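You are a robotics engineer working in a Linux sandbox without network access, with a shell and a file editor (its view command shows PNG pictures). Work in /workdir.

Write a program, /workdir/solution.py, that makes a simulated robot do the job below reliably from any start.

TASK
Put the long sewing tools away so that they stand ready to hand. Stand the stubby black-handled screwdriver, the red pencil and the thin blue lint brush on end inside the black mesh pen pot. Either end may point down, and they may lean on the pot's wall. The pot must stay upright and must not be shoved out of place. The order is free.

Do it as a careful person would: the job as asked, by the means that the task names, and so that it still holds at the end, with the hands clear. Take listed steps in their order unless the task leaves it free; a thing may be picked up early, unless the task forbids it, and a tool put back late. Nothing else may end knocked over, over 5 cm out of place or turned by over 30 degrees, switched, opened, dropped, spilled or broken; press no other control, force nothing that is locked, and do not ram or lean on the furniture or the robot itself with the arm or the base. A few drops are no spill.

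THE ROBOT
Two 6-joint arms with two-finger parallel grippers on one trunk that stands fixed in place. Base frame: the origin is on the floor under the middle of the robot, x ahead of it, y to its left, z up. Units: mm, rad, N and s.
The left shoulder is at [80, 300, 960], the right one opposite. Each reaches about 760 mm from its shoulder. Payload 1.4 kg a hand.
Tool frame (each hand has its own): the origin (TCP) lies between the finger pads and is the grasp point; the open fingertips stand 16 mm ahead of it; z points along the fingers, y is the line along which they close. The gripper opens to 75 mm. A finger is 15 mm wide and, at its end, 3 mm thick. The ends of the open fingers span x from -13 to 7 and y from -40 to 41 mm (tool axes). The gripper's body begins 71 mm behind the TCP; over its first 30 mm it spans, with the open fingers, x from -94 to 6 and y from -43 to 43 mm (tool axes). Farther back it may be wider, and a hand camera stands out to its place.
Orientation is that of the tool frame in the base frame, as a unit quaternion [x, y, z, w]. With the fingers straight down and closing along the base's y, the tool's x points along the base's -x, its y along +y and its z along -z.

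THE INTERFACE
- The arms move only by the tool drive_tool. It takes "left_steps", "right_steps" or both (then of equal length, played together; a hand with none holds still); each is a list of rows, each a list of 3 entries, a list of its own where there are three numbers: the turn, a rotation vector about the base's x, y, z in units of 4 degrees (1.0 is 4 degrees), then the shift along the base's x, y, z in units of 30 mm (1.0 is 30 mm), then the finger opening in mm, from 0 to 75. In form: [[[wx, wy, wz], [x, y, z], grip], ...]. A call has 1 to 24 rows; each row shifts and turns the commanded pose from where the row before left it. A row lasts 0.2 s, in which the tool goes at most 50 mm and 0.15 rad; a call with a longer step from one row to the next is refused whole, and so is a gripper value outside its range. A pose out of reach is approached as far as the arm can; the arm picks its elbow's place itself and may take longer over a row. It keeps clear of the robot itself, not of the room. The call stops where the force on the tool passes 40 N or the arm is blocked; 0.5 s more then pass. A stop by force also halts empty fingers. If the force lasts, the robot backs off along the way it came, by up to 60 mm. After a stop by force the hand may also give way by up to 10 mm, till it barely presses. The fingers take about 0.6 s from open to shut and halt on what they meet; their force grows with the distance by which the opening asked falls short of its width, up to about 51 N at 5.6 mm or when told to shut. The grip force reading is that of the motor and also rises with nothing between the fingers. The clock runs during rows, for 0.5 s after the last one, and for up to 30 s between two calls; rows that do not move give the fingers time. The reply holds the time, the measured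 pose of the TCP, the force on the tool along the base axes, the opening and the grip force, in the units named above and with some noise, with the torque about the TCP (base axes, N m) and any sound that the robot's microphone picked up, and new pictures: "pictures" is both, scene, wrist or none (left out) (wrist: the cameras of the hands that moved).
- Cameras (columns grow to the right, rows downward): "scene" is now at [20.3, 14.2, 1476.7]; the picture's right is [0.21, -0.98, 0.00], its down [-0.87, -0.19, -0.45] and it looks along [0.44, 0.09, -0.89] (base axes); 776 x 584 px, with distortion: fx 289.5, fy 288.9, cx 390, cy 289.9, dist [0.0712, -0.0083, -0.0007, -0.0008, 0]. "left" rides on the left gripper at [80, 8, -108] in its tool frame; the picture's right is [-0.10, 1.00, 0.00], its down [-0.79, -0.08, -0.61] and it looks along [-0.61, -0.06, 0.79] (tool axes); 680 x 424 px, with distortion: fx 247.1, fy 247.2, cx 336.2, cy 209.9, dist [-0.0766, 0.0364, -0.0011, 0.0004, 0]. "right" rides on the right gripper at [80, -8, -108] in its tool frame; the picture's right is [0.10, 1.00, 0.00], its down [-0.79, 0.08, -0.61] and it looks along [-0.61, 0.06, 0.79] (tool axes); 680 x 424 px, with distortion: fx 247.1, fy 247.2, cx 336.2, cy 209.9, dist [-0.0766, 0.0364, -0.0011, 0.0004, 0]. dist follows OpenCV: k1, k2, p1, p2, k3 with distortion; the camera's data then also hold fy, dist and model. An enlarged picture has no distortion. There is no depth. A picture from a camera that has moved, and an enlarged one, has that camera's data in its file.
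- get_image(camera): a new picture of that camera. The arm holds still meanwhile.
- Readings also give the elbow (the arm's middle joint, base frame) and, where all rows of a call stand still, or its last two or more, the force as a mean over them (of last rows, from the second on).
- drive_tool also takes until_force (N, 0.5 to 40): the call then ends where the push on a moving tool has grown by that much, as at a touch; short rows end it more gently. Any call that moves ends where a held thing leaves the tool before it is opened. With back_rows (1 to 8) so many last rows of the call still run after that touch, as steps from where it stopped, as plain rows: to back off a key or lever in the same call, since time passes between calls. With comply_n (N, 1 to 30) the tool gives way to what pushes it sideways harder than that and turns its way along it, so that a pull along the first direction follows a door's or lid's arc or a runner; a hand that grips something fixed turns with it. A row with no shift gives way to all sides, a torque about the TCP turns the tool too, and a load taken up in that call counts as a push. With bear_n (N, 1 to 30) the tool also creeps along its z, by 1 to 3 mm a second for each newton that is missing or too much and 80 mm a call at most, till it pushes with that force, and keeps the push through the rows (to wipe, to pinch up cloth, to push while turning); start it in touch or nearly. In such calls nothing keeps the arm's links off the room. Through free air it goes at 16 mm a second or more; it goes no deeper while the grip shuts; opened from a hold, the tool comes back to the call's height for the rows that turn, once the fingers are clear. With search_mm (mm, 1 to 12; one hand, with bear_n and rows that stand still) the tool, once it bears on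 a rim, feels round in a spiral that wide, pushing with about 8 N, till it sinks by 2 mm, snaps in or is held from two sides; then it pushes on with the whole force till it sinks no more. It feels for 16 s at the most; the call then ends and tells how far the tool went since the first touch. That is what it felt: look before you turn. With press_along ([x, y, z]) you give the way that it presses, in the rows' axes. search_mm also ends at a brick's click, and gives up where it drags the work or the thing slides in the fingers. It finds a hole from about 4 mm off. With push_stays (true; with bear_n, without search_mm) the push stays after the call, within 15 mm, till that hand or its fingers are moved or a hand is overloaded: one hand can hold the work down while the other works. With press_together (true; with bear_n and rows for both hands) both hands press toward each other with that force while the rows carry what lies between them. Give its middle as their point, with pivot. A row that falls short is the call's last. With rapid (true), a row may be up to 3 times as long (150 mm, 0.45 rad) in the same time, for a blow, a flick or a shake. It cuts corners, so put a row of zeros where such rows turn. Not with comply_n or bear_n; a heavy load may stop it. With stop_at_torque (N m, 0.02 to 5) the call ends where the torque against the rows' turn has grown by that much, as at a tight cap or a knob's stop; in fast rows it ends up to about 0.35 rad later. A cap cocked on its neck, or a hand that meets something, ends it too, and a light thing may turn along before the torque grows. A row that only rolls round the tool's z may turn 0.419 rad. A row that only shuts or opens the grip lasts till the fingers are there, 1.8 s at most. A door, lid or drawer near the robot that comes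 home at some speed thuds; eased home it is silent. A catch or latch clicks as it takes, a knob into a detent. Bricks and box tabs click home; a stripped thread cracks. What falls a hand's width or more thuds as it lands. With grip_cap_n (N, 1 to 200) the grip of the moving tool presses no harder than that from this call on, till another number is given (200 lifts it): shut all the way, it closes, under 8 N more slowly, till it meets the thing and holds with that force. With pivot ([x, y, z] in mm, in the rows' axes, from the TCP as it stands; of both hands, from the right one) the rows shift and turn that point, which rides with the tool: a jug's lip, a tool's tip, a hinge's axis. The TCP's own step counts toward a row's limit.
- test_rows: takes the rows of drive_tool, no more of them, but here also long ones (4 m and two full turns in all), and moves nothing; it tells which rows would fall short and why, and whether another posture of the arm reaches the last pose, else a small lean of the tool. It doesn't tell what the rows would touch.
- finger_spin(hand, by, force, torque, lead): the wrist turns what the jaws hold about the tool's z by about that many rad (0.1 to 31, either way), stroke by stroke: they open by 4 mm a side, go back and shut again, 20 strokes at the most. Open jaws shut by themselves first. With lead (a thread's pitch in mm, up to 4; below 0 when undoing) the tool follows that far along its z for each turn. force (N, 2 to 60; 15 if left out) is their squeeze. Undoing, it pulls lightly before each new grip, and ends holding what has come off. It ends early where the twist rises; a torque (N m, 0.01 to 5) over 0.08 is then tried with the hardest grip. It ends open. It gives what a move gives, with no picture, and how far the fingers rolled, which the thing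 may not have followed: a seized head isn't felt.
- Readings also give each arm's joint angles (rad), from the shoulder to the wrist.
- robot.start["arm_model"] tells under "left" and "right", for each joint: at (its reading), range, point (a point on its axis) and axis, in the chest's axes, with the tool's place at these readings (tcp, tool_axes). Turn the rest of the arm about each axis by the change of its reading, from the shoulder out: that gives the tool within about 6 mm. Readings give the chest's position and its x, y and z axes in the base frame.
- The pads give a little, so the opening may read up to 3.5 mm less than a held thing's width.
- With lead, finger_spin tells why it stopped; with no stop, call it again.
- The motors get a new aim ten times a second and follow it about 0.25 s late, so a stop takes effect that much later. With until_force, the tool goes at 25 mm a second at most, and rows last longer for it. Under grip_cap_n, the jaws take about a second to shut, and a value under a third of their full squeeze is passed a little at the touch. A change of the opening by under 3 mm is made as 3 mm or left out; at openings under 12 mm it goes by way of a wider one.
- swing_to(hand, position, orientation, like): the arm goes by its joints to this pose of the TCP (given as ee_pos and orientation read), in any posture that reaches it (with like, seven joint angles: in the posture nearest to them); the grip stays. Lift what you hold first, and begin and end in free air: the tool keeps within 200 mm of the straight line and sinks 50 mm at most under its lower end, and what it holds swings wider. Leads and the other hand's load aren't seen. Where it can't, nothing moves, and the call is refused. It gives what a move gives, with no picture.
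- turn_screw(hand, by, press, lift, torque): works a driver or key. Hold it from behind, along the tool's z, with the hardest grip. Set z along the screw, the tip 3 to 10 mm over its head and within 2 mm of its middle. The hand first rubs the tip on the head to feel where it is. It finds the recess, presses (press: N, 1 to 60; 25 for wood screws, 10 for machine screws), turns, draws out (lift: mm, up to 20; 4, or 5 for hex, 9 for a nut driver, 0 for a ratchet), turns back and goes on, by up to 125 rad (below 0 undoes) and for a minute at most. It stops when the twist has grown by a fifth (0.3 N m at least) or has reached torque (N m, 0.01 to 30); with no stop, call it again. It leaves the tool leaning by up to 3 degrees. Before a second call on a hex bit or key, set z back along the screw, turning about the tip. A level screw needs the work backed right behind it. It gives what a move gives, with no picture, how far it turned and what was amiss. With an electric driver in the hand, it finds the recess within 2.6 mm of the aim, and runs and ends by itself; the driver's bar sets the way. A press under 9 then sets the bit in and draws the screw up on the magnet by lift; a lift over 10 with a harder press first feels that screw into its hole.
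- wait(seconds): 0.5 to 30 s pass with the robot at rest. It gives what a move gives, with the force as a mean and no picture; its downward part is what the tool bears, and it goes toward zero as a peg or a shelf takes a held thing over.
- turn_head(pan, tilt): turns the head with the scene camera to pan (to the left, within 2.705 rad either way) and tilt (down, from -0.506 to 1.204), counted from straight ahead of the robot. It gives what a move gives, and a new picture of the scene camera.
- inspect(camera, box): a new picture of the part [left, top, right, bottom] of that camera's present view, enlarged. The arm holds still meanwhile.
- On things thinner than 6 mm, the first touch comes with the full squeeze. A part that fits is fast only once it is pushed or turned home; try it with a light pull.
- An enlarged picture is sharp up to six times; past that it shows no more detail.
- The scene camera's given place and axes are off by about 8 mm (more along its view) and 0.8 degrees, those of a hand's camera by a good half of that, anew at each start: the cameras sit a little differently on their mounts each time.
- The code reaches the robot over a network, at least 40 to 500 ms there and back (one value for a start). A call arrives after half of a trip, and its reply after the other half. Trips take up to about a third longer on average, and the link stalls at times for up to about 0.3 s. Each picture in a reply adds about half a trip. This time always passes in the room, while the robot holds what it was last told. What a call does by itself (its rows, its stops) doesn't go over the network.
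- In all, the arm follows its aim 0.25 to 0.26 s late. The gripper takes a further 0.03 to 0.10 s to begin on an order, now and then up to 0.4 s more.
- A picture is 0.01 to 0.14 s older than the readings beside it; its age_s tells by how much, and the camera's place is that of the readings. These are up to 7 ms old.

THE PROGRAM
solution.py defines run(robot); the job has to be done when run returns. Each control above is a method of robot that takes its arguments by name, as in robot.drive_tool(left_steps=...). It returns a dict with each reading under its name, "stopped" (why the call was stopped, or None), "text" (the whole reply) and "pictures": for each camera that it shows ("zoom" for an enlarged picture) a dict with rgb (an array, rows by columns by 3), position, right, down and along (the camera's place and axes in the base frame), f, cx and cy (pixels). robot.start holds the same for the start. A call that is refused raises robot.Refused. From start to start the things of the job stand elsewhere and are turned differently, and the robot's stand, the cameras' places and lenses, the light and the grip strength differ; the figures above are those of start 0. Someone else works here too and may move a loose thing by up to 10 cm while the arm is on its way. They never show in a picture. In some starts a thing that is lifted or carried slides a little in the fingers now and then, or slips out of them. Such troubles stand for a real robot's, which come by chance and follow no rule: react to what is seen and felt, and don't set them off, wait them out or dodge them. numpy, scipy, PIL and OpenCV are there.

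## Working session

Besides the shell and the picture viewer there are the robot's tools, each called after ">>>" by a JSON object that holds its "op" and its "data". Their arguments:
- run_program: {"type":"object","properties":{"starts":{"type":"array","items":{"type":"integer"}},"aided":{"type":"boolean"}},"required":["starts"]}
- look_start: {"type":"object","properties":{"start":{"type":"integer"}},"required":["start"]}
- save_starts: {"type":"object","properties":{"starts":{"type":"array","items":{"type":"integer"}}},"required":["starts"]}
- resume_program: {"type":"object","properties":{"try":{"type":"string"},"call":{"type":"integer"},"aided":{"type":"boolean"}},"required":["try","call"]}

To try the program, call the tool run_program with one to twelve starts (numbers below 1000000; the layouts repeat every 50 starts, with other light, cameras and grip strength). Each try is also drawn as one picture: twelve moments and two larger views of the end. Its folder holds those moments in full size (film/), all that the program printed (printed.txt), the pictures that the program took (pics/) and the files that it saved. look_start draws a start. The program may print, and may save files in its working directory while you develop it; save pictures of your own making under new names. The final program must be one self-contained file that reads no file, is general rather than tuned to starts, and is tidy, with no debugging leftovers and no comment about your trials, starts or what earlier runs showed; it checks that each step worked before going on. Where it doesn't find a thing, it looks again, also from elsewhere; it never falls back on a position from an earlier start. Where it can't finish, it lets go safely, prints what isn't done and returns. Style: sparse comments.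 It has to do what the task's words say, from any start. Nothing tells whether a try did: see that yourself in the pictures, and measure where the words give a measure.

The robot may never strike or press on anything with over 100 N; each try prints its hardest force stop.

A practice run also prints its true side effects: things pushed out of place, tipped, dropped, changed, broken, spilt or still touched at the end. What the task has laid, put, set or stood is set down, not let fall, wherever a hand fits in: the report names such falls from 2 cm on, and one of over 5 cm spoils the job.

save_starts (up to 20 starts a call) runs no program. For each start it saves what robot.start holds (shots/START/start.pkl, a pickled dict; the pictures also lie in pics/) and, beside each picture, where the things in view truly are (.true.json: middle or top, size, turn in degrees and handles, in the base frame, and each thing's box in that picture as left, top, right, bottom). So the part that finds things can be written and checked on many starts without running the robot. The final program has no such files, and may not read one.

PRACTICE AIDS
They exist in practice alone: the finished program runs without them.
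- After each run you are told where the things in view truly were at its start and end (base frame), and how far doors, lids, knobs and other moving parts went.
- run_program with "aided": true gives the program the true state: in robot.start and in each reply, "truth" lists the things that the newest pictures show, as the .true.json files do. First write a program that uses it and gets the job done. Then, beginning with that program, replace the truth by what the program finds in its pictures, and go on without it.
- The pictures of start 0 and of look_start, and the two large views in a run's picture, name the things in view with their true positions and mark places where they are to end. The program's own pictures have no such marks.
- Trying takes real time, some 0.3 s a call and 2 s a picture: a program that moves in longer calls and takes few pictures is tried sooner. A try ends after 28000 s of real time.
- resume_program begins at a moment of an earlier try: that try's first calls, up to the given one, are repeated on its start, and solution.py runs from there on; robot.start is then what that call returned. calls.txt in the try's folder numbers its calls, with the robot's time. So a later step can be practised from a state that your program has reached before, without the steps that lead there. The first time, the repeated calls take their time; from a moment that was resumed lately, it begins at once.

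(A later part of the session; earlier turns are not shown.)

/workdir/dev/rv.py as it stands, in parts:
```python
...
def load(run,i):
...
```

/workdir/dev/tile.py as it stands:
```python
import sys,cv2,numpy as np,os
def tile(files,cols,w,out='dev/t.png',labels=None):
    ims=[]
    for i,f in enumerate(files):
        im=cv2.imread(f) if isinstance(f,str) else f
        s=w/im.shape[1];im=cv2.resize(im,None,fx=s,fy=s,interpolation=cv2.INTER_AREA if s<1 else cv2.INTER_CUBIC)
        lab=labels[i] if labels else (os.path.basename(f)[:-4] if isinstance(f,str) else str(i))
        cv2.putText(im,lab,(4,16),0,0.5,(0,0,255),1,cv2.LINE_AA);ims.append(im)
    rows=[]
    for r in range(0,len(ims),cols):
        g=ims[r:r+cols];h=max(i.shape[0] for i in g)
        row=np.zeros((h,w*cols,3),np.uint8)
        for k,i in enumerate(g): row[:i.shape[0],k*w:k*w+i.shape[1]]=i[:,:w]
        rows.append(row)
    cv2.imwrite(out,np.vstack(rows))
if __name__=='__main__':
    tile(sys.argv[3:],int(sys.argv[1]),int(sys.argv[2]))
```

View /workdir/runs/007_start0/film.png

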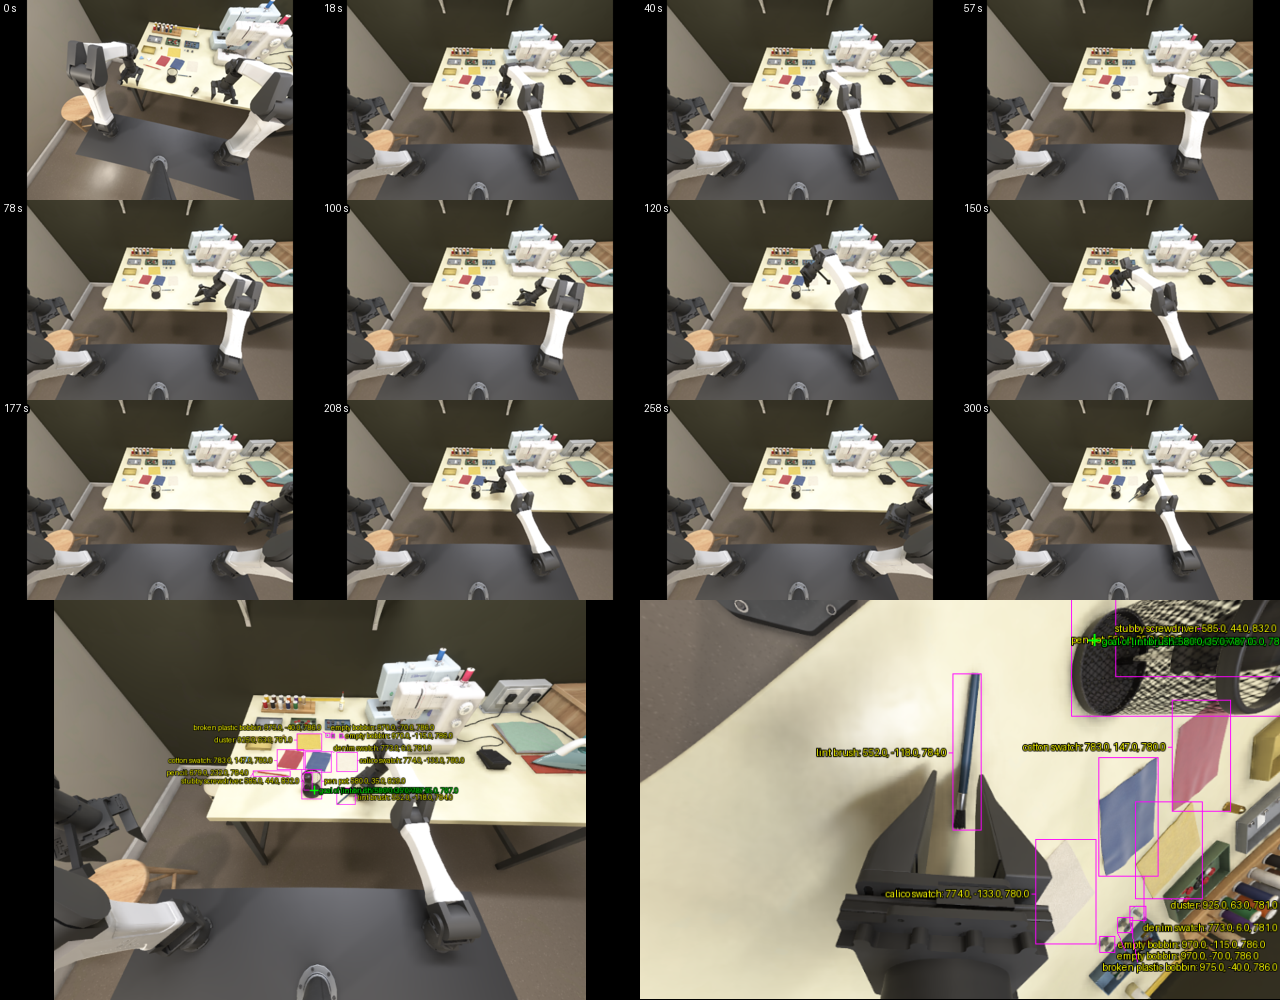

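```bash
cd /workdir && sed -n 60,100p runs/007_start0/trace.txt | cut -c1-170; cat > dev/calls.py <<'E'
import pickle,sys,numpy as np
np.set_printoptions(precision=2,suppress=True,linewidth=200)
L=pickle.load(open(f'/workdir/runs/{sys.argv[1]}/log.pkl','rb'))['calls'];a,b=int(sys.argv[2]),int(sys.argv[3])
for n,name,k,r in L:
    if a<=n<=b:
        s=[x for x in('left','right') if x+'_steps' in k]
        if not s: print(n,name,k);continue
        s=s[0];rows=k[s+'_steps']
        print(n,s[0],len(rows),'d',np.round(np.sum([x[1] for x in rows],0)*30,1),'r',np.round(np.sum([x[0] for x in rows],0)*4,1),'t',r['t'],'p',r[s+'_ee_pos'],'F',r[s+'_ft_force'],'w',r[s+'_width'],'q',r[s+'_joint angles'],'STOP' if r['stopped'] else '')
E
python3 dev/calls.py 007_start0 148 180
```

```text
[154] STOPPED stopped in row 5 (right hand): the force on the tool passed its limit at 40 N (the readings are from after the stop); the commanded pose is now the me
[154] SETBACK stopped in row 5 (right hand): the force on the tool passed its limit at 40 N (the readings are from after the stop); the commanded pose is now the measured
[155] grip 27.70 -> 27.70
[156] STOPPED stopped in row 4 (right hand): the force on the tool passed its limit at 40 N (the readings are from after the stop); the commanded pose is now the me
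[156] SETBACK stopped in row 4 (right hand): the force on the tool passed its limit at 40 N (the readings are from after the stop); the commanded pose is now the measured
[157] grip 27.70 -> 27.70
[158] STOPPED stopped in row 2 (right hand): the force on the tool passed its limit at 40 N (the readings are from after the stop); the commanded pose is now the me
[158] SETBACK stopped in row 2 (right hand): the force on the tool passed its limit at 40 N (the readings are from after the stop); the commanded pose is now the measured
[159] grip 27.70 -> 27.70
[160] STOPPED stopped in row 4 (right hand): the force on the tool passed its limit at 40 N (the readings are from after the stop); the commanded pose is now the me
[160] SETBACK stopped in row 4 (right hand): the force on the tool passed its limit at 40 N (the readings are from after the stop); the commanded pose is now the measured
[161] grip 27.70 -> 27.70
[162] STOPPED stopped in row 3 (right hand): the force on the tool passed its limit at 40 N (the readings are from after the stop); the commanded pose is now the me
[162] SETBACK stopped in row 3 (right hand): the force on the tool passed its limit at 40 N (the readings are from after the stop); the commanded pose is now the measured
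[163] grip 27.70 -> 27.70
[164] STOPPED stopped in row 4 (right hand): the force on the tool passed its limit at 40 N (the readings are from after the stop); the commanded pose is now the me
[164] SETBACK stopped in row 4 (right hand): the force on the tool passed its limit at 40 N (the readings are from after the stop); the commanded pose is now the measured
[165] grip 27.70 -> 27.70
[166] STOPPED stopped in row 4 (right hand): the force on the tool passed its limit at 40 N (the readings are from after the stop); the commanded pose is now the me
[166] SETBACK stopped in row 4 (right hand): the force on the tool passed its limit at 40 N (the readings are from after the stop); the commanded pose is now the measured
[167] grip 27.70 -> 27.70
[168] STOPPED stopped in row 2 (right hand): the force on the tool passed its limit at 40 N (the readings are from after the stop); the commanded pose is now the me
[168] SETBACK stopped in row 2 (right hand): the force on the tool passed its limit at 40 N (the readings are from after the stop); the commanded pose is now the measured
[169] grip 27.70 -> 27.70
[170] STOPPED stopped in row 4 (right hand): the force on the tool passed its limit at 40 N (the readings are from after the stop); the commanded pose is now the me
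[170] SETBACK stopped in row 4 (right hand): the force on the tool passed its limit at 40 N (the readings are from after the stop); the commanded pose is now the measured
[171] grip 27.70 -> 27.70
[172] STOPPED stopped in row 3 (right hand): the force on the tool passed its limit at 40 N (the readings are from after the stop); the commanded pose is now the me
[172] SETBACK stopped in row 3 (right hand): the force on the tool passed its limit at 40 N (the readings are from after the stop); the commanded pose is now the measured
[173] grip 27.70 -> 27.70
[174] STOPPED stopped in row 3 (right hand): the force on the tool passed its limit at 40 N (the readings are from after the stop); the commanded pose is now the me
[174] SETBACK stopped in row 3 (right hand): the force on the tool passed its limit at 40 N (the readings are from after the stop); the commanded pose is now the measured
[175] grip 27.70 -> 27.70
[176] STOPPED stopped in row 3 (right hand): the force on the tool passed its limit at 40 N (the readings are from after the stop); the commanded pose is now the me
[176] SETBACK stopped in row 3 (right hand): the force on the tool passed its limit at 40 N (the readings are from after the stop); the commanded pose is now the measured
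[177] grip 27.70 -> 27.70
[178] STOPPED stopped in row 3 (right hand): the force on the tool passed its limit at 40 N (the readings are from after the stop); the commanded pose is now the me
[178] SETBACK stopped in row 3 (right hand): the force on the tool passed its limit at 40 N (the readings are from after the stop); the commanded pose is now the measured
[179] grip 27.70 -> 27.70
[180] STOPPED stopped in row 4 (right hand): the force on the tool passed its limit at 40 N (the readings are from after the stop); the commanded pose is now the me
[180] SETBACK stopped in row 4 (right hand): the force on the tool passed its limit at 40 N (the readings are from after the stop); the commanded pose is now the measured
148 r 24 d [ 408.6  357.1 -143.7] r [ 35.6  -9.2 -37.3] t 186.9 p [637.3, -116.0, 860.4] F [-9.9, -2.0, -0.1] w 59.7 q [0.175, 1.117, 0.0, 0.728, 0.899, 1.337, 1.669] 
149 r 2 d [  1.5  24.7 -10.7] r [ 1.8  0.8 -1.2] t 188.0 p [641.3, -91.9, 851.3] F [-14.5, -3.0, 0.3] w 59.7 q [0.211, 1.162, 0.0, 0.689, 0.876, 1.33, 1.742] 
150 get_image {'camera': 'right'}
151 r 3 d [  8.6  17.3 -20.1] r [ 0.2  1.  -0.9] t 190.1 p [651.4, -73.4, 838.6] F [-13.5, -3.5, 1.4] w 27.7 q [0.237, 1.295, 0.0, 0.483, 0.935, 1.333, 1.785] 
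152 r 1 d [-1.5 -1.2 -7.4] r [-0.6  1.1 -0. ] t 191.8 p [647.1, -76.7, 818.1] F [-8.5, -2.8, -6.7] w 27.7 q [0.227, 1.33, 0.0, 0.492, 0.934, 1.302, 1.805] STOP
153 r 2 d [0. 0. 0.] r [0. 0. 0.] t 192.8 p [658.1, -74.5, 842.6] F [11.8, 2.1, -1.1] w 27.7 q [0.229, 1.29, 0.0, 0.501, 0.894, 1.309, 1.805] 
154 r 6 d [ 0.  0. 65.] r [0. 0. 0.] t 194.5 p [633.6, -78.8, 841.1] F [-11.4, -2.3, -6.3] w 27.7 q [0.232, 1.274, 0.0, 0.492, 1.033, 1.312, 1.805] STOP
155 r 2 d [0. 0. 0.] r [0. 0. 0.] t 195.6 p [646.7, -75.6, 864.4] F [12.8, 2.1, -0.7] w 27.7 q [0.232, 1.237, 0.0, 0.501, 0.979, 1.312, 1.805] 
156 r 6 d [ 0.  0. 65.] r [0. 0. 0.] t 197.0 p [628.5, -80.4, 859.8] F [-6.1, -1.1, -3.9] w 27.7 q [0.23, 1.244, 0.0, 0.475, 1.093, 1.312, 1.805] STOP
157 r 2 d [0. 0. 0.] r [0. 0. 0.] t 198.1 p [626.4, -81.0, 856.4] F [-24.8, -5.6, -6.4] w 27.7 q [0.23, 1.239, 0.0, 0.494, 1.087, 1.312, 1.805] 
158 r 6 d [ 0.  0. 65.] r [0. 0. 0.] t 199.0 p [619.5, -83.3, 845.4] F [12.3, 2.5, -1.1] w 27.7 q [0.23, 1.251, 0.0, 0.499, 1.11, 1.314, 1.805] STOP
159 r 2 d [0. 0. 0.] r [0. 0. 0.] t 200.1 p [620.1, -82.9, 844.2] F [11.9, 1.8, -1.4] w 27.7 q [0.23, 1.257, 0.0, 0.497, 1.107, 1.314, 1.805] 
160 r 6 d [ 0.  0. 65.] r [0. 0. 0.] t 201.4 p [606.5, -84.9, 852.3] F [-7.8, -2.2, -1.3] w 27.7 q [0.232, 1.25, 0.0, 0.463, 1.204, 1.314, 1.805] STOP
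161 r 2 d [0. 0. 0.] r [0. 0. 0.] t 202.5 p [605.6, -85.8, 846.2] F [-1.1, 0.0, -2.8] w 27.7 q [0.23, 1.258, 0.0, 0.464, 1.204, 1.314, 1.805] 
162 r 6 d [ 0.  0. 65.] r [0. 0. 0.] t 203.7 p [595.0, -89.6, 842.9] F [11.4, 2.8, -1.6] w 27.7 q [0.229, 1.244, 0.0, 0.497, 1.234, 1.314, 1.805] STOP
163 r 2 d [0. 0. 0.] r [0. 0. 0.] t 204.7 p [594.2, -89.5, 839.2] F [11.0, 2.2, -0.9] w 27.7 q [0.229, 1.253, 0.0, 0.494, 1.236, 1.314, 1.805] 
164 r 6 d [ 0.  0. 65.] r [0. 0. 0.] t 206.5 p [589.8, -91.0, 836.1] F [-4.3, -0.8, -5.7] w 27.7 q [0.229, 1.264, 0.0, 0.482, 1.262, 1.314, 1.805] STOP
165 r 2 d [0. 0. 0.] r [0. 0. 0.] t 207.6 p [595.8, -88.8, 848.1] F [13.9, 2.0, -0.9] w 27.7 q [0.229, 1.23, 0.0, 0.506, 1.229, 1.314, 1.805] 
166 r 6 d [ 0.  0. 65.] r [0. 0. 0.] t 209.0 p [601.2, -87.7, 861.4] F [7.8, 1.4, -1.9] w 27.7 q [0.229, 1.236, 0.0, 0.452, 1.25, 1.314, 1.805] STOP
167 r 2 d [0. 0. 0.] r [0. 0. 0.] t 210.1 p [592.0, -89.7, 851.2] F [-8.3, -1.2, -4.9] w 27.7 q [0.229, 1.239, 0.0, 0.473, 1.272, 1.314, 1.805] 
168 r 6 d [ 0.  0. 65.] r [0. 0. 0.] t 211.1 p [592.4, -89.5, 842.8] F [1.1, -0.4, -1.8] w 27.7 q [0.23, 1.25, 0.0, 0.487, 1.253, 1.314, 1.805] STOP
169 r 2 d [0. 0. 0.] r [0. 0. 0.] t 212.2 p [590.4, -89.6, 844.8] F [10.3, 1.9, -0.4] w 27.7 q [0.23, 1.246, 0.0, 0.483, 1.264, 1.314, 1.805] 
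170 r 6 d [ 0.  0. 65.] r [0. 0. 0.] t 213.5 p [594.9, -88.4, 843.9] F [0.6, -1.3, -2.4] w 27.7 q [0.23, 1.258, 0.0, 0.464, 1.255, 1.314, 1.805] STOP
171 r 2 d [0. 0. 0.] r [0. 0. 0.] t 214.5 p [592.0, -89.0, 839.1] F [2.9, -0.1, -2.9] w 27.7 q [0.23, 1.267, 0.0, 0.464, 1.264, 1.314, 1.805] 
172 r 6 d [ 0.  0. 65.] r [0. 0. 0.] t 215.7 p [588.1, -90.3, 832.9] F [-4.5, -0.6, -3.3] w 27.7 q [0.23, 1.267, 0.0, 0.485, 1.264, 1.312, 1.805] STOP
173 r 2 d [0. 0. 0.] r [0. 0. 0.] t 216.8 p [587.2, -90.1, 829.3] F [12.1, 3.0, -1.2] w 27.7 q [0.23, 1.276, 0.0, 0.482, 1.265, 1.312, 1.805] 
174 r 6 d [ 0.  0. 65.] r [0. 0. 0.] t 218.0 p [590.5, -88.3, 830.0] F [4.7, 0.9, -4.3] w 27.7 q [0.232, 1.283, 0.0, 0.466, 1.258, 1.314, 1.805] STOP
175 r 2 d [0. 0. 0.] r [0. 0. 0.] t 219.1 p [590.6, -89.0, 833.8] F [8.9, 0.9, -0.9] w 27.7 q [0.232, 1.281, 0.0, 0.454, 1.271, 1.314, 1.805] 
176 r 6 d [ 0.  0. 65.] r [0. 0. 0.] t 220.2 p [590.2, -90.4, 833.4] F [0.6, 0.1, -0.8] w 27.7 q [0.229, 1.276, 0.0, 0.464, 1.267, 1.314, 1.805] STOP
177 r 2 d [0. 0. 0.] r [0. 0. 0.] t 221.3 p [590.5, -90.3, 833.1] F [7.8, 2.5, -1.0] w 27.7 q [0.229, 1.283, 0.0, 0.452, 1.274, 1.314, 1.805] 
178 r 6 d [ 0.  0. 65.] r [0. 0. 0.] t 222.4 p [592.9, -89.2, 829.1] F [9.2, 2.2, -1.6] w 27.7 q [0.23, 1.272, 0.0, 0.492, 1.232, 1.314, 1.805] STOP
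179 r 2 d [0. 0. 0.] r [0. 0. 0.] t 223.5 p [587.5, -90.6, 825.2] F [12.1, 2.5, -1.0] w 27.7 q [0.23, 1.279, 0.0, 0.492, 1.253, 1.314, 1.805] 
180 r 6 d [ 0.  0. 65.] r [0. 0. 0.] t 225.0 p [597.6, -87.7, 841.7] F [10.6, 2.7, -2.2] w 27.7 q [0.23, 1.265, 0.0, 0.461, 1.241, 1.314, 1.805] STOP
```

```bash
cd /workdir && grep -v "find_lying v[0-9]* \(lint brush\|pencil\)" runs/007_start26/trace.txt | cut -c1-200 | head -90
```

```text
[5] find_lying v1 screwdriver [640.1 -78.  796.5] yaw 125 tilt 90 score 13.3 q 0.49 0.64  true [659.0, -91.0, 796.0] yaw 122.0 tilt 0
[5] find_lying v2 screwdriver [639.3 -78.7 796.5] yaw 124 tilt 90 score 24.4 q 0.54 1.00  true [659.0, -91.0, 796.0] yaw 122.0 tilt 0
[5] SHIFT screwdriver right s-27 w-1 p6 l24 (array([ 520. , -240. ,  796.5]), 90)
[8] mount v3 [-5.2 -1.7  6.5] 0.48
[8] find_lying v3 screwdriver [659.  -85.1 802.9] yaw 125 tilt 90 score 29.6 q 0.63 1.00  true [659.0, -91.0, 796.0] yaw 122.0 tilt 0
[8] SETBACK the screwdriver is out of this hand's reach
[9] grip 60.10 -> 60.10
[14] find_lying v4 screwdriver [638.8 -78.4 796.5] yaw 123 tilt 90 score 13.5 q 0.50 0.62  true [659.0, -91.0, 796.0] yaw 122.0 tilt 0
[14] find_lying v5 screwdriver [639.3 -78.8 796.5] yaw 124 tilt 90 score 24.3 q 0.54 1.00  true [659.0, -91.0, 796.0] yaw 122.0 tilt 0
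[14] SHIFT screwdriver right s-27 w-1 p12 l24 (array([ 520. , -240. ,  796.5]), 90)
[17] mount v6 [-5.1 -1.6  6.3] 0.46
[17] find_lying v6 screwdriver [658.1 -85.9 801.7] yaw 126 tilt 90 score 24.7 q 0.56 1.00  true [659.0, -91.0, 796.0] yaw 122.0 tilt 0
[21] lower True at [ 675.9 -107.   815.6] off [1.8 0.6] to 766.65 tips 796.58
[22] fit_lying v7 screwdriver [656.8 -95.6 813.1] yaw 135 tilt 90 score 13.2 q 0.36 1.00 moved [-1.4 -9.7  0. ] [0.  0.  8.7] 
[25] reach err [-3.7 -1.1 -6.9]
[29] lower True at [ 677.6 -114.5  830. ] off [1.8 0.2] to 778.08 tips 810.56
[30] fit_lying v8 screwdriver [ 658.7 -103.1  827.1] yaw 131 tilt 90 score 10.0 q 0.32 1.00 moved [ 2.  -7.6  0. ] [ 0.   0.  -3.6] 
[30] SETBACK the screwdriver is not between the fingers
[31] grip 53.90 -> 53.90
[36] find_lying v9 screwdriver [638.8 -78.4 796.5] yaw 123 tilt 90 score 13.5 q 0.50 0.62  true [659.0, -91.0, 796.0] yaw 122.0 tilt 0
[36] find_lying v10 screwdriver [639.3 -78.7 796.5] yaw 124 tilt 90 score 24.2 q 0.54 1.00  true [659.0, -91.0, 796.0] yaw 122.0 tilt 0
[36] SHIFT screwdriver right s-27 w-1 p6 l28 (array([ 520. , -240. ,  796.5]), 90)
[39] mount v11 [-5.7 -1.6  3.2] 0.43
[39] find_lying v11 screwdriver [661.9 -87.7 799.3] yaw 126 tilt 90 score 21.9 q 0.52 1.00  true [659.0, -91.0, 796.0] yaw 122.0 tilt 0
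[40] reach err [ 0.4  2.5 -1. ]
[44] lower True at [ 680.  -108.8  826.5] off [2.2 0.8] to 764.32 tips 805.27
[45] fit_lying v12 screwdriver [ 666.7 -109.7  821.8] yaw 124 tilt 90 score 11.2 q 0.35 0.96 moved [  4.8 -21.9   0. ] [ 0.   0.  -2.1] 
[48] reach err [ -2.4  -1.1 -13.8]
[51] lower True at [ 682.7 -132.5  832.4] off [ 1.  -0.4] to 786.77 tips 811.38
[52] fit_lying v13 screwdriver [ 659.5 -109.5  827.9] yaw 127 tilt 90 score 8.6 q 0.31 1.00 moved [-7.2  0.2  0. ] [0.  0.  2.8] 
[52] SETBACK the screwdriver is not between the fingers
[53] grip 53.90 -> 53.90
[58] find_lying v14 screwdriver [638.7 -78.7 796.5] yaw 125 tilt 90 score 13.2 q 0.49 0.62  true [659.0, -91.0, 796.0] yaw 123.0 tilt 0
[58] find_lying v15 screwdriver [639.2 -79.  796.5] yaw 126 tilt 90 score 24.6 q 0.55 1.00  true [659.0, -91.0, 796.0] yaw 123.0 tilt 0
[58] SHIFT screwdriver right s-27 w-1 p0 l28 (array([ 520. , -240. ,  796.5]), 90)
[61] mount v16 [-5.7 -1.7  2.8] 0.45
[61] find_lying v16 screwdriver [661.9 -87.6 796. ] yaw 126 tilt 90 score 21.6 q 0.53 1.00  true [659.0, -91.0, 796.0] yaw 123.0 tilt 0
[66] lower True at [ 679.6 -108.2  806.5] off [1.8 1.2] to 761.00 tips 785.87
[67] fit_lying v17 screwdriver [661.9 -92.6 802.4] yaw 125 tilt 90 score 13.0 q 0.40 1.00 moved [ 0. -5.  0.] [ 0.   0.  -1.3] 
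[68] grip 0.00 -> 36.00
[69] picked [-22.1   0.    8.2] 180 plan [-26.   0.   8.] bias [22.6 -8.6 -0. ] w 36.00
[73] lower True at [ 553.6 -272.   809.4] off [11.   3.6] to 761.50 tips 792.00
[74] grip 54.00 -> 53.90
[76] grip 53.90 -> 53.90
[81] find_lying v19 screwdriver [ 546.3 -235.2  796.5] yaw 84 tilt 90 score 19.0 q 0.43 1.00  true [560.0, -246.0, 804.0] yaw 91.0 tilt 28
[81] POT GRASP screwdriver right s-32 w1 p25 l0 room 0.39 gap 21.84
[83] mount v20 [-5.  -1.6  6.2] 0.41
[83] find_lying v20 screwdriver [ 554.2 -243.3  799.5] yaw 97 tilt 90 score 46.5 q 0.83 1.00  true [560.0, -246.0, 804.0] yaw 91.0 tilt 28
[86] reach err [-6.2  3.  -7.5]
[89] lower True at [ 559.1 -274.4  819.3] off [1.2 0.7] to 764.46 tips 811.12
[90] fit_lying v21 screwdriver [ 553.9 -252.2  827.6] yaw 93 tilt 90 score 20.8 q 0.45 1.00 moved [-0.3 -8.9  0. ] [ 0.   0.  -3.3] 
[93] reach err [-4.8  1.4 -5.3]
[111] lower False at [ 556.1 -283.8  789.6] off [0.3 0.4] to 792.62 tips 781.53
[111] SETBACK the fingers did not find the table
[112] grip 53.90 -> 53.90
[116] find_lying v23 screwdriver [ 546.3 -235.2  796.5] yaw 84 tilt 90 score 19.4 q 0.43 1.00  true [560.0, -246.0, 804.0] yaw 91.0 tilt 28
[116] POT GRASP screwdriver right s-32 w1 p20 l0 room 0.39 gap 21.06
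[118] mount v24 [-3.9 -1.7 -1.3] 0.45
[118] find_lying v24 screwdriver [ 554.9 -243.1  799.8] yaw 96 tilt 90 score 46.2 q 0.82 1.00  true [560.0, -246.0, 804.0] yaw 91.0 tilt 28
[119] reach err [2.8 0.1 0.1]
[130] lower True at [ 560.  -274.1  788.6] off [2.  0.9] to 764.83 tips 780.53
[131] fit_lying v25 screwdriver [ 554.3 -242.6  797. ] yaw 95 tilt 90 score 35.2 q 0.66 1.00 moved [-0.6  0.5  0. ] [ 0.   0.  -0.9] 
[134] grip 0.00 -> 34.40
[135] picked [29.4  0.  21. ] 20 plan [28.8  0.  19.4] bias [ 8.6 -8.   0. ] w 34.40
[138] find_pot v26 [488.3  34.1 780. ] 0.58
[139] find_pot v27 [502.4  35.2 785.5] 0.29
[139] entry yaw 70 slant 50 spot [ -6.1 -16.7   4. ] end [73.5  0.  37.4] down [-0. -0. -1.]
[142] reach err [2.6 2.3 3.6]
[143] find_pot v28 [488.4  33.9 780. ] 0.59
[143] carried v28 score 24.07 offset [-1.  -0.5] slide 3.37 pivot 2.91 tip moved [-2.7 -5.1 -1.8] true [498.0, 22.0, 947.0] yaw -120.0 tilt 57 mine [488.1  31.  941.3]
[143] line_up bias [15.1  1.8  5.5] w 34.40
[143] entry yaw 70 slant 50 spot [ -7.2 -19.7   4. ] end [78.   0.  34.8] down [-0. -0. -1.]
[152] lower False at [496.1  16.5 851.2] off [-0.2  0.5] to 851.46 tips 918.82
[153] find_pot v29 [502.5  35.3 784.9] 0.37
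[161] lower False at [496.   16.2 803.5] off [0.7 0.6] to 802.91 tips 870.92
[168] lower True at [503.3  21.9 786.7] off [7.9 6.3] to 772.91 tips 854.89
[169] grip 43.40 -> 43.40
[175] find_pot v32 [489.7  34.2 780. ] 0.55
[175] find_standing v32 screwdriver [488.5  39.6 830.1] yaw -77 tilt 15 score 0.8 q 0.21 0.89  true [497.0, 20.0, 823.0] yaw -116.0 tilt 42
[175] SHIFT lint brush right s5 w1 p-12 l0 (array([ 500. , -220. ,  783.6]), 90)
[177] mount v33 [-5.6 -1.3  3.6] 0.51
[184] lower True at [ 584.8 -238.   784.9] off [1.5 0.3] to 748.61 tips 781.26
[185] fit_lying v34 lint brush [ 587.2 -238.7  784.9] yaw -166 tilt 90 score 16.2 q 0.38 1.00 moved [-1.  -1.6  0. ] [0.  0.  0.7] 
[186] grip 0.00 -> 6.20
[187] picked [ 3. -0. 13.] -12 plan [ 0.4  0.  13.5] bias [17.2 -8.6  0. ] w 6.20
[191] lower True at [ 522.9 -219.6  782.9] off [5.6 4. ] to 748.60 tips 778.89
[192] grip 28.00 -> 28.20
[194] grip 28.20 -> 28.20
[199] find_pot v37 [489.7  34.2 780. ] 0.55
[199] find_standing v37 screwdriver [488.6  39.6 830.1] yaw -77 tilt 15 score 0.8 q 0.22 0.89  true [497.0, 20.0, 823.0] yaw -116.0 tilt 42
```

View /workdir/runs/007_start26/film.png

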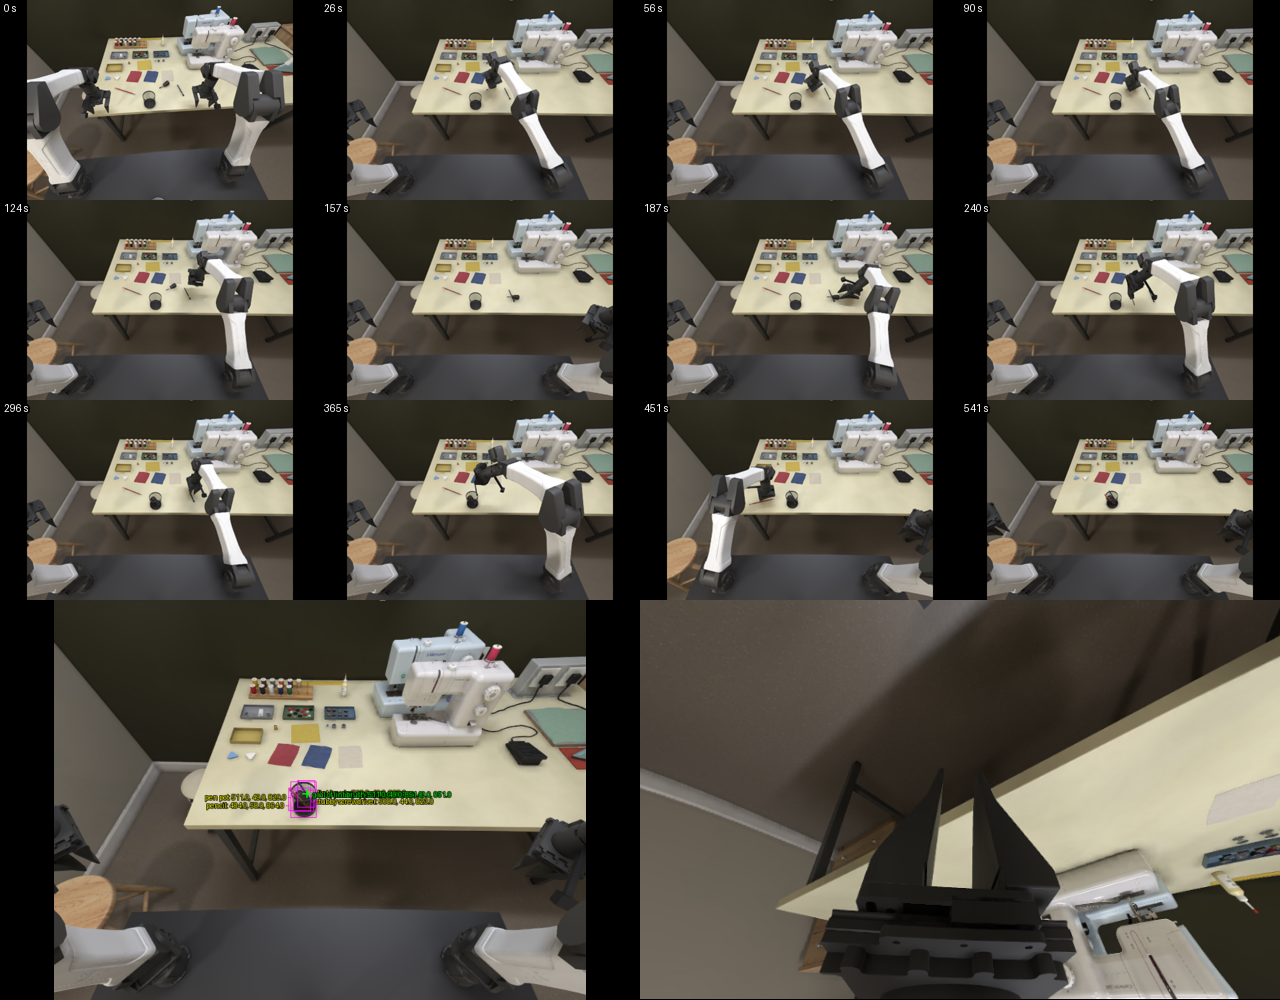

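```bash
cd /workdir && tail -n +108 runs/007_start26/trace.txt | grep -v "grip " | cut -c1-190
```

```text
[199] find_lying v36 lint brush [ 508.5 -211.8  783.6] yaw 87 tilt 90 score 51.8 q 0.67 1.00  true [522.0, -223.0, 784.0] yaw 87.0 tilt 0
[199] POT GRASP lint brush right s-45 w1 p25 l0 room 0.51 gap 204.69
[201] mount v38 [-3.7 -1.6 -2.4] 0.44
[201] find_lying v38 lint brush [ 518.3 -221.3  777.2] yaw 90 tilt 90 score 74.5 q 0.92 1.00  true [522.0, -223.0, 784.0] yaw 87.0 tilt 0
[203] reach err [2.6 0.7 1.3]
[210] lower True at [ 518.7 -266.4  783.5] off [ 0.7 -0. ] to 742.24 tips 779.81
[211] fit_lying v39 lint brush [ 517.2 -226.9  783.4] yaw 90 tilt 90 score 64.9 q 0.80 1.00 moved [-1.  -5.6  0. ] [ 0.   0.  -0.1] 
[213] picked [32.4 -0.  29.3] 26 plan [38.3  0.  31.8] bias [ 9.7 -9.6 -0. ] w 6.20
[216] find_pot v40 [489.8  34.3 780. ] 0.55
[217] find_pot v41 [503.8  33.3 787. ] 0.40
[217] entry yaw 70 slant 57 spot [  0. -28.   4.] end [85.5  0.  55.1] down [-0.  -0.1 -1. ]
[220] reach err [-1.2  0.4 -2.7]
[221] find_pot v42 [499.   56.4 780. ] 0.52
[223] find_pot v43 [499.2  56.3 780. ] 0.56
[224] find_pot v44 [514.   53.  788.7] 0.34
[224] entry yaw 70 slant 57 spot [  0. -28.   4.] end [85.5  0.  55.1] down [-0.  -0.1 -1. ]
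[227] reach err [ 2.5  1.2 -0.4]
[228] find_pot v45 [499.2  56.3 780. ] 0.53
[228] carried v45 score 43.23 offset [-1.1 -1.4] slide 2.16 pivot -1.23 tip moved [-0.5  0.3 -2.4] true [521.0, 40.0, 951.0] yaw -132.0 tilt 82 mine [507.8  48.2 951.9]
[228] line_up bias [15.9 -1.9  8.7] w 6.20
[228] entry yaw 70 slant 56 spot [  0. -28.   4.] end [86.5  0.  57.9] down [-0.  -0.1 -1. ]
[232] reach err [-1.8 -0.1 -4.5]
[239] lower False at [518.1  32.9 854.9] off [ 0.4 -0.6] to 854.66 tips 944.97
[246] lower False at [516.2  27.5 807.5] off [ 0.4 -0.5] to 806.66 tips 897.64
[252] lower True at [518.8  29.8 792.3] off [3.7 3.5] to 776.66 tips 882.52
[258] find_pot v47 [501.1  57.8 780. ] 0.36
[259] find_pot v48 [500.7  57.7 780. ] 0.55
[259] find_standing v48 screwdriver [498.9  62.5 830. ] yaw -69 tilt 14 score 0.7 q 0.22 0.88  true [508.0, 44.0, 823.0] yaw -116.0 tilt 42
[259] find_standing v48 lint brush [511.3  47.  838.8] yaw -105 tilt 22 score 42.1 q 0.75 0.88  true [529.0, 41.0, 838.0] yaw -120.0 tilt 76
[259] find_lying v46 pencil [615.5 220.2 783.6] yaw -115 tilt 90 score 81.9 q 0.80 1.00  true [626.0, 211.0, 784.0] yaw -115.0 tilt 0
[259] SHIFT pencil left s0 w-1 p6 l-8 (array([520. , 280. , 783.6]), -75)
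[262] mount v49 [-3.1  3.3 -2.3] 0.52
[262] find_lying v49 pencil [625.  201.8 778.8] yaw -118 tilt 90 score 87.0 q 0.82 1.00  true [626.0, 211.0, 784.0] yaw -115.0 tilt 0
[270] lower True at [626.2 202.6 785.3] off [1.3 0.8] to 743.85 tips 779.08
[271] fit_lying v50 pencil [626.5 204.7 782.7] yaw -118 tilt 90 score 68.7 q 0.68 1.00 moved [1.6 2.9 0. ] [ 0.  0. -0.] 
[273] picked [ 0.9 -0.  13.6] -173 plan [-1.2  0.  12.4] bias [  9.5 -18.5  -0. ] w 5.90
[284] lower True at [529.9 263.  784.4] off [0.4 1.4] to 748.60 tips 779.80
[292] find_pot v52 [501.1  57.8 780. ] 0.36
[293] find_pot v53 [500.7  57.7 780. ] 0.55
[293] find_standing v53 screwdriver [498.3  63.1 830.2] yaw -66 tilt 16 score 0.7 q 0.18 0.84  true [508.0, 44.0, 823.0] yaw -116.0 tilt 42
[293] find_standing v53 lint brush [510.9  46.8 839. ] yaw -103 tilt 21 score 41.6 q 0.75 0.88  true [529.0, 41.0, 838.0] yaw -120.0 tilt 76
[293] find_lying v51 pencil [517.8 276.2 783.6] yaw -74 tilt 90 score 94.8 q 0.82 1.00  true [527.0, 269.0, 784.0] yaw -73.0 tilt 0
[293] POT GRASP pencil left s-52 w1 p25 l0 room 0.53 gap 182.57
[295] mount v54 [-2.   3.2 -1.1] 0.49
[295] find_lying v54 pencil [525.4 263.2 781.3] yaw -76 tilt 90 score 101.5 q 0.87 1.00  true [527.0, 269.0, 784.0] yaw -73.0 tilt 0
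[303] lower True at [512.7 312.7 787.2] off [-0.2 -1. ] to 746.27 tips 783.58
[304] fit_lying v55 pencil [523.7 266.9 787.2] yaw -76 tilt 90 score 91.3 q 0.90 0.88 moved [-1.7  3.8  0. ] [0.  0.  0.4] 
[306] picked [39.7  0.  32.7] 26 plan [44.6  0.  34.7] bias [  7.6 -13.   -0. ] w 5.60
[309] find_pot v56 [500.8  57.8 780. ] 0.54
[310] find_pot v57 [516.   40.1 784.5] 0.23
[310] entry yaw -60 slant 64 spot [ -8. -20.   4.] end [118.6   0.   70.4] down [ 0. -0. -1.]
[313] find_pot v58 [500.8  57.8 780. ] 0.52
[313] carried v58 score 48.12 offset [  0.8 -10.5] slide -1.16 pivot 1.87 tip moved [-1.3 -6.8  1.2] true [505.0, 21.0, 987.0] yaw 163.0 tilt 89 mine [492.7  28.4 985. ]
[313] line_up bias [14.4 -7.2  4.5] w 5.60
[313] entry yaw -60 slant 66 spot [ -8. -20.   4.] end [119.4   0.   66.1] down [ 0. -0. -1.]
[317] lower True at [509.4  31.5 898.4] off [2.2 0.9] to 850.54 tips 1022.31
[318] entry yaw -60 slant 66 spot [-20. -12.   4.] end [119.4   0.   66.1] down [ 0. -0. -1.]
[328] lower False at [495.   38.9 850. ] off [-0.1  0.3] to 850.54 tips 973.89
[334] lower False at [496.1  38.3 803. ] off [ 0.9 -0.3] to 802.54 tips 926.81
[341] lower True at [501.   35.9 784.2] off [ 5.8 -2.7] to 772.54 tips 907.91
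[348] find_pot v61 [500.3  58.  780. ] 0.56
[348] find_standing v61 screwdriver [500.3  60.8 829.3] yaw -90 tilt 8 score 0.6 q 0.16 0.94  true [508.0, 44.0, 823.0] yaw -116.0 tilt 42
[348] find_standing v61 lint brush [510.5  47.  839. ] yaw -103 tilt 21 score 41.7 q 0.76 0.88  true [529.0, 42.0, 838.0] yaw -119.0 tilt 76
[348] find_standing v61 pencil [482.7  72.3 862.6] yaw -89 tilt 26 score 22.4 q 0.42 0.79  true [484.0, 58.0, 864.0] yaw -61.0 tilt 112
```

```bash
cd /workdir && grep -v "find_lying v[0-9]* \(lint brush\|pencil\) \[" runs/007_start8/trace.txt | cut -c1-190 | head -50
```

```text
[5] find_pot v1 [635.1 -77.2 780. ] 0.35
[5] find_lying v2 screwdriver [ 481.6 -185.5  796.5] yaw -72 tilt 90 score 24.6 q 0.53 1.00  true [486.0, -179.0, 796.0] yaw -68.0 tilt 0
[5] POT GRASP screwdriver right s-32 w1 p25 l0 room 0.36 gap 89.20
[8] mount v3 [-3.4 -2.4  4.6] 0.25
[8] find_lying v3 screwdriver [ 549.7 -165.7  801.5] yaw -80 tilt 90 score 39.5 q 0.72 1.00  true [559.0, -167.0, 794.0] yaw -70.0 tilt 78
[8] SETBACK the screwdriver is out of this hand's reach
[9] grip 59.90 -> 59.90
[14] find_pot v4 [635.2 -77.2 780. ] 0.35
[14] find_lying v5 screwdriver [ 552.2 -175.1  796.5] yaw -82 tilt 90 score 24.4 q 0.52 1.00  true [559.0, -167.0, 794.0] yaw -70.0 tilt 78
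[14] POT GRASP screwdriver right s-32 w1 p25 l16 room 0.40 gap 21.65
[17] mount v6 [-1.  -1.6  6.2] 0.47
[17] find_lying v6 screwdriver [ 546.1 -104.9  796.7] yaw 93 tilt 90 score 14.8 q 0.38 1.00  true [559.0, -167.0, 794.0] yaw -70.0 tilt 78
[17] SETBACK the screwdriver is not where it was
[18] grip 59.90 -> 59.90
[23] find_pot v7 [635.1 -77.2 780. ] 0.35
[23] find_lying v8 screwdriver [ 552.2 -175.1  796.5] yaw -82 tilt 90 score 24.3 q 0.51 1.00  true [559.0, -167.0, 794.0] yaw -70.0 tilt 78
[23] POT GRASP screwdriver right s-32 w1 p20 l16 room 0.49 gap 22.80
[26] mount v9 [-0.9 -1.6  5.4] 0.45
[26] find_lying v9 screwdriver [ 546.5 -105.9  801.4] yaw 94 tilt 90 score 16.0 q 0.41 1.00  true [559.0, -167.0, 794.0] yaw -70.0 tilt 78
[26] SETBACK the screwdriver is not where it was
[27] grip 59.90 -> 59.90
[32] find_pot v10 [635.1 -77.2 780. ] 0.35
[32] find_lying v11 screwdriver [ 552.2 -175.1  796.5] yaw -82 tilt 90 score 24.2 q 0.51 1.00  true [559.0, -167.0, 794.0] yaw -70.0 tilt 78
[32] POT GRASP screwdriver right s-32 w1 p25 l16 room 0.40 gap 21.73
[35] mount v12 [-0.9 -1.6  6. ] 0.46
[35] find_lying v12 screwdriver [ 553.6 -106.7  798.3] yaw 81 tilt 90 score 13.3 q 0.36 1.00  true [559.0, -167.0, 794.0] yaw -70.0 tilt 78
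[35] SETBACK the screwdriver is not where it was
[36] grip 59.90 -> 59.90
[41] find_pot v13 [635.1 -77.1 780. ] 0.35
[41] find_lying v14 screwdriver [ 552.2 -175.1  796.5] yaw -82 tilt 90 score 24.4 q 0.52 1.00  true [559.0, -167.0, 794.0] yaw -70.0 tilt 78
[41] POT GRASP screwdriver right s-32 w1 p20 l16 room 0.49 gap 22.77
[44] mount v15 [-1.  -1.7  6. ] 0.44
[44] find_lying v15 screwdriver [ 562.8 -113.3  797.8] yaw 60 tilt 90 score 10.3 q 0.37 0.76  true [559.0, -167.0, 794.0] yaw -70.0 tilt 78
[44] SETBACK the screwdriver is not where it was
[45] grip 59.90 -> 59.90
[50] find_pot v16 [635.1 -77.2 780. ] 0.35
[50] find_lying v17 screwdriver [ 552.2 -175.1  796.5] yaw -82 tilt 90 score 24.5 q 0.52 1.00  true [559.0, -167.0, 794.0] yaw -70.0 tilt 78
[50] POT GRASP screwdriver right s-32 w1 p25 l16 room 0.40 gap 21.69
[53] mount v18 [-1.  -1.6  6.1] 0.47
[53] find_lying v18 screwdriver [ 553.2 -106.5  798.2] yaw 81 tilt 90 score 13.8 q 0.36 1.00  true [559.0, -167.0, 794.0] yaw -70.0 tilt 78
[53] SETBACK the screwdriver is not where it was
[54] grip 59.90 -> 59.90
[59] find_pot v19 [635.1 -77.1 780. ] 0.35
[59] find_lying v20 screwdriver [ 552.2 -175.1  796.5] yaw -82 tilt 90 score 24.5 q 0.52 1.00  true [559.0, -167.0, 794.0] yaw -70.0 tilt 78
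[59] POT GRASP screwdriver right s-32 w1 p20 l16 room 0.49 gap 22.76
[62] mount v21 [-0.8 -1.7  5.3] 0.45
[62] find_lying v21 screwdriver [ 547.7 -104.8  794.5] yaw 94 tilt 90 score 16.3 q 0.41 1.00  true [559.0, -167.0, 794.0] yaw -70.0 tilt 78
[62] SETBACK the screwdriver is not where it was
[63] grip 59.90 -> 59.90
[68] find_pot v22 [635.1 -77.1 780. ] 0.35
```

```bash
cd /workdir && grep -n "lint brush\|SETBACK\|GRASP\|SHIFT" runs/007_start8/trace.txt | tail -42 | cut -c1-170 | awk 'NR%1==0' | grep -v "find_lying v[0-9]* lint brush \[ *57" | tail -22; python3 dev/tile.py 3 520 runs/007_start8/v03.jpg runs/007_start8/v06.jpg runs/007_start8/v05.jpg runs/007_start26/v07.jpg runs/007_start26/v20.jpg runs/007_start26/v21.jpg
```

```text
98:[93] SETBACK the lint brush is not where it was
104:[98] SHIFT lint brush right s20 w1 p-18 l0 (array([ 520. , -300. ,  783.6]), 75)
106:[100] find_lying v36 lint brush None 0.00
107:[100] SETBACK the lint brush is not where it was
113:[105] SHIFT lint brush right s5 w1 p-24 l0 (array([ 520. , -300. ,  783.6]), 75)
115:[107] find_lying v39 lint brush None 0.00
116:[107] SETBACK the lint brush is not where it was
122:[112] SHIFT lint brush right s-20 w1 p-18 l0 (array([ 520. , -300. ,  783.6]), 75)
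124:[114] find_lying v42 lint brush None 0.00
125:[114] SETBACK the lint brush is not where it was
131:[119] SHIFT lint brush right s5 w1 p-12 l4 (array([ 520. , -300. ,  783.6]), 75)
133:[121] find_lying v45 lint brush None 0.00
134:[121] SETBACK the lint brush is not where it was
140:[126] SHIFT lint brush right s20 w1 p-24 l0 (array([ 480. , -320. ,  783.6]), 90)
142:[128] find_lying v48 lint brush [ 554.4 -299.   780.2] yaw -175 tilt 90 score 30.6 q 0.70 0.63  true [578.0, -303.0, 784.0] yaw -174.0 tilt 0
143:[128] SETBACK the lint brush may have been moved
149:[133] SHIFT pencil left s0 w-1 p-18 l0 (array([540. , 120. , 783.6]), -90)
166:[184] POT GRASP pencil left s-52 w1 p25 l0 room 0.41 gap 180.57
173:[198] SETBACK the pot is out of this hand's reach
180:[212] POT GRASP pencil left s-52 w1 p18 l0 room 0.40 gap 164.10
215:[281] find_lying v72 lint brush None 0.00
220:[284] find_lying v73 lint brush None 0.00
```

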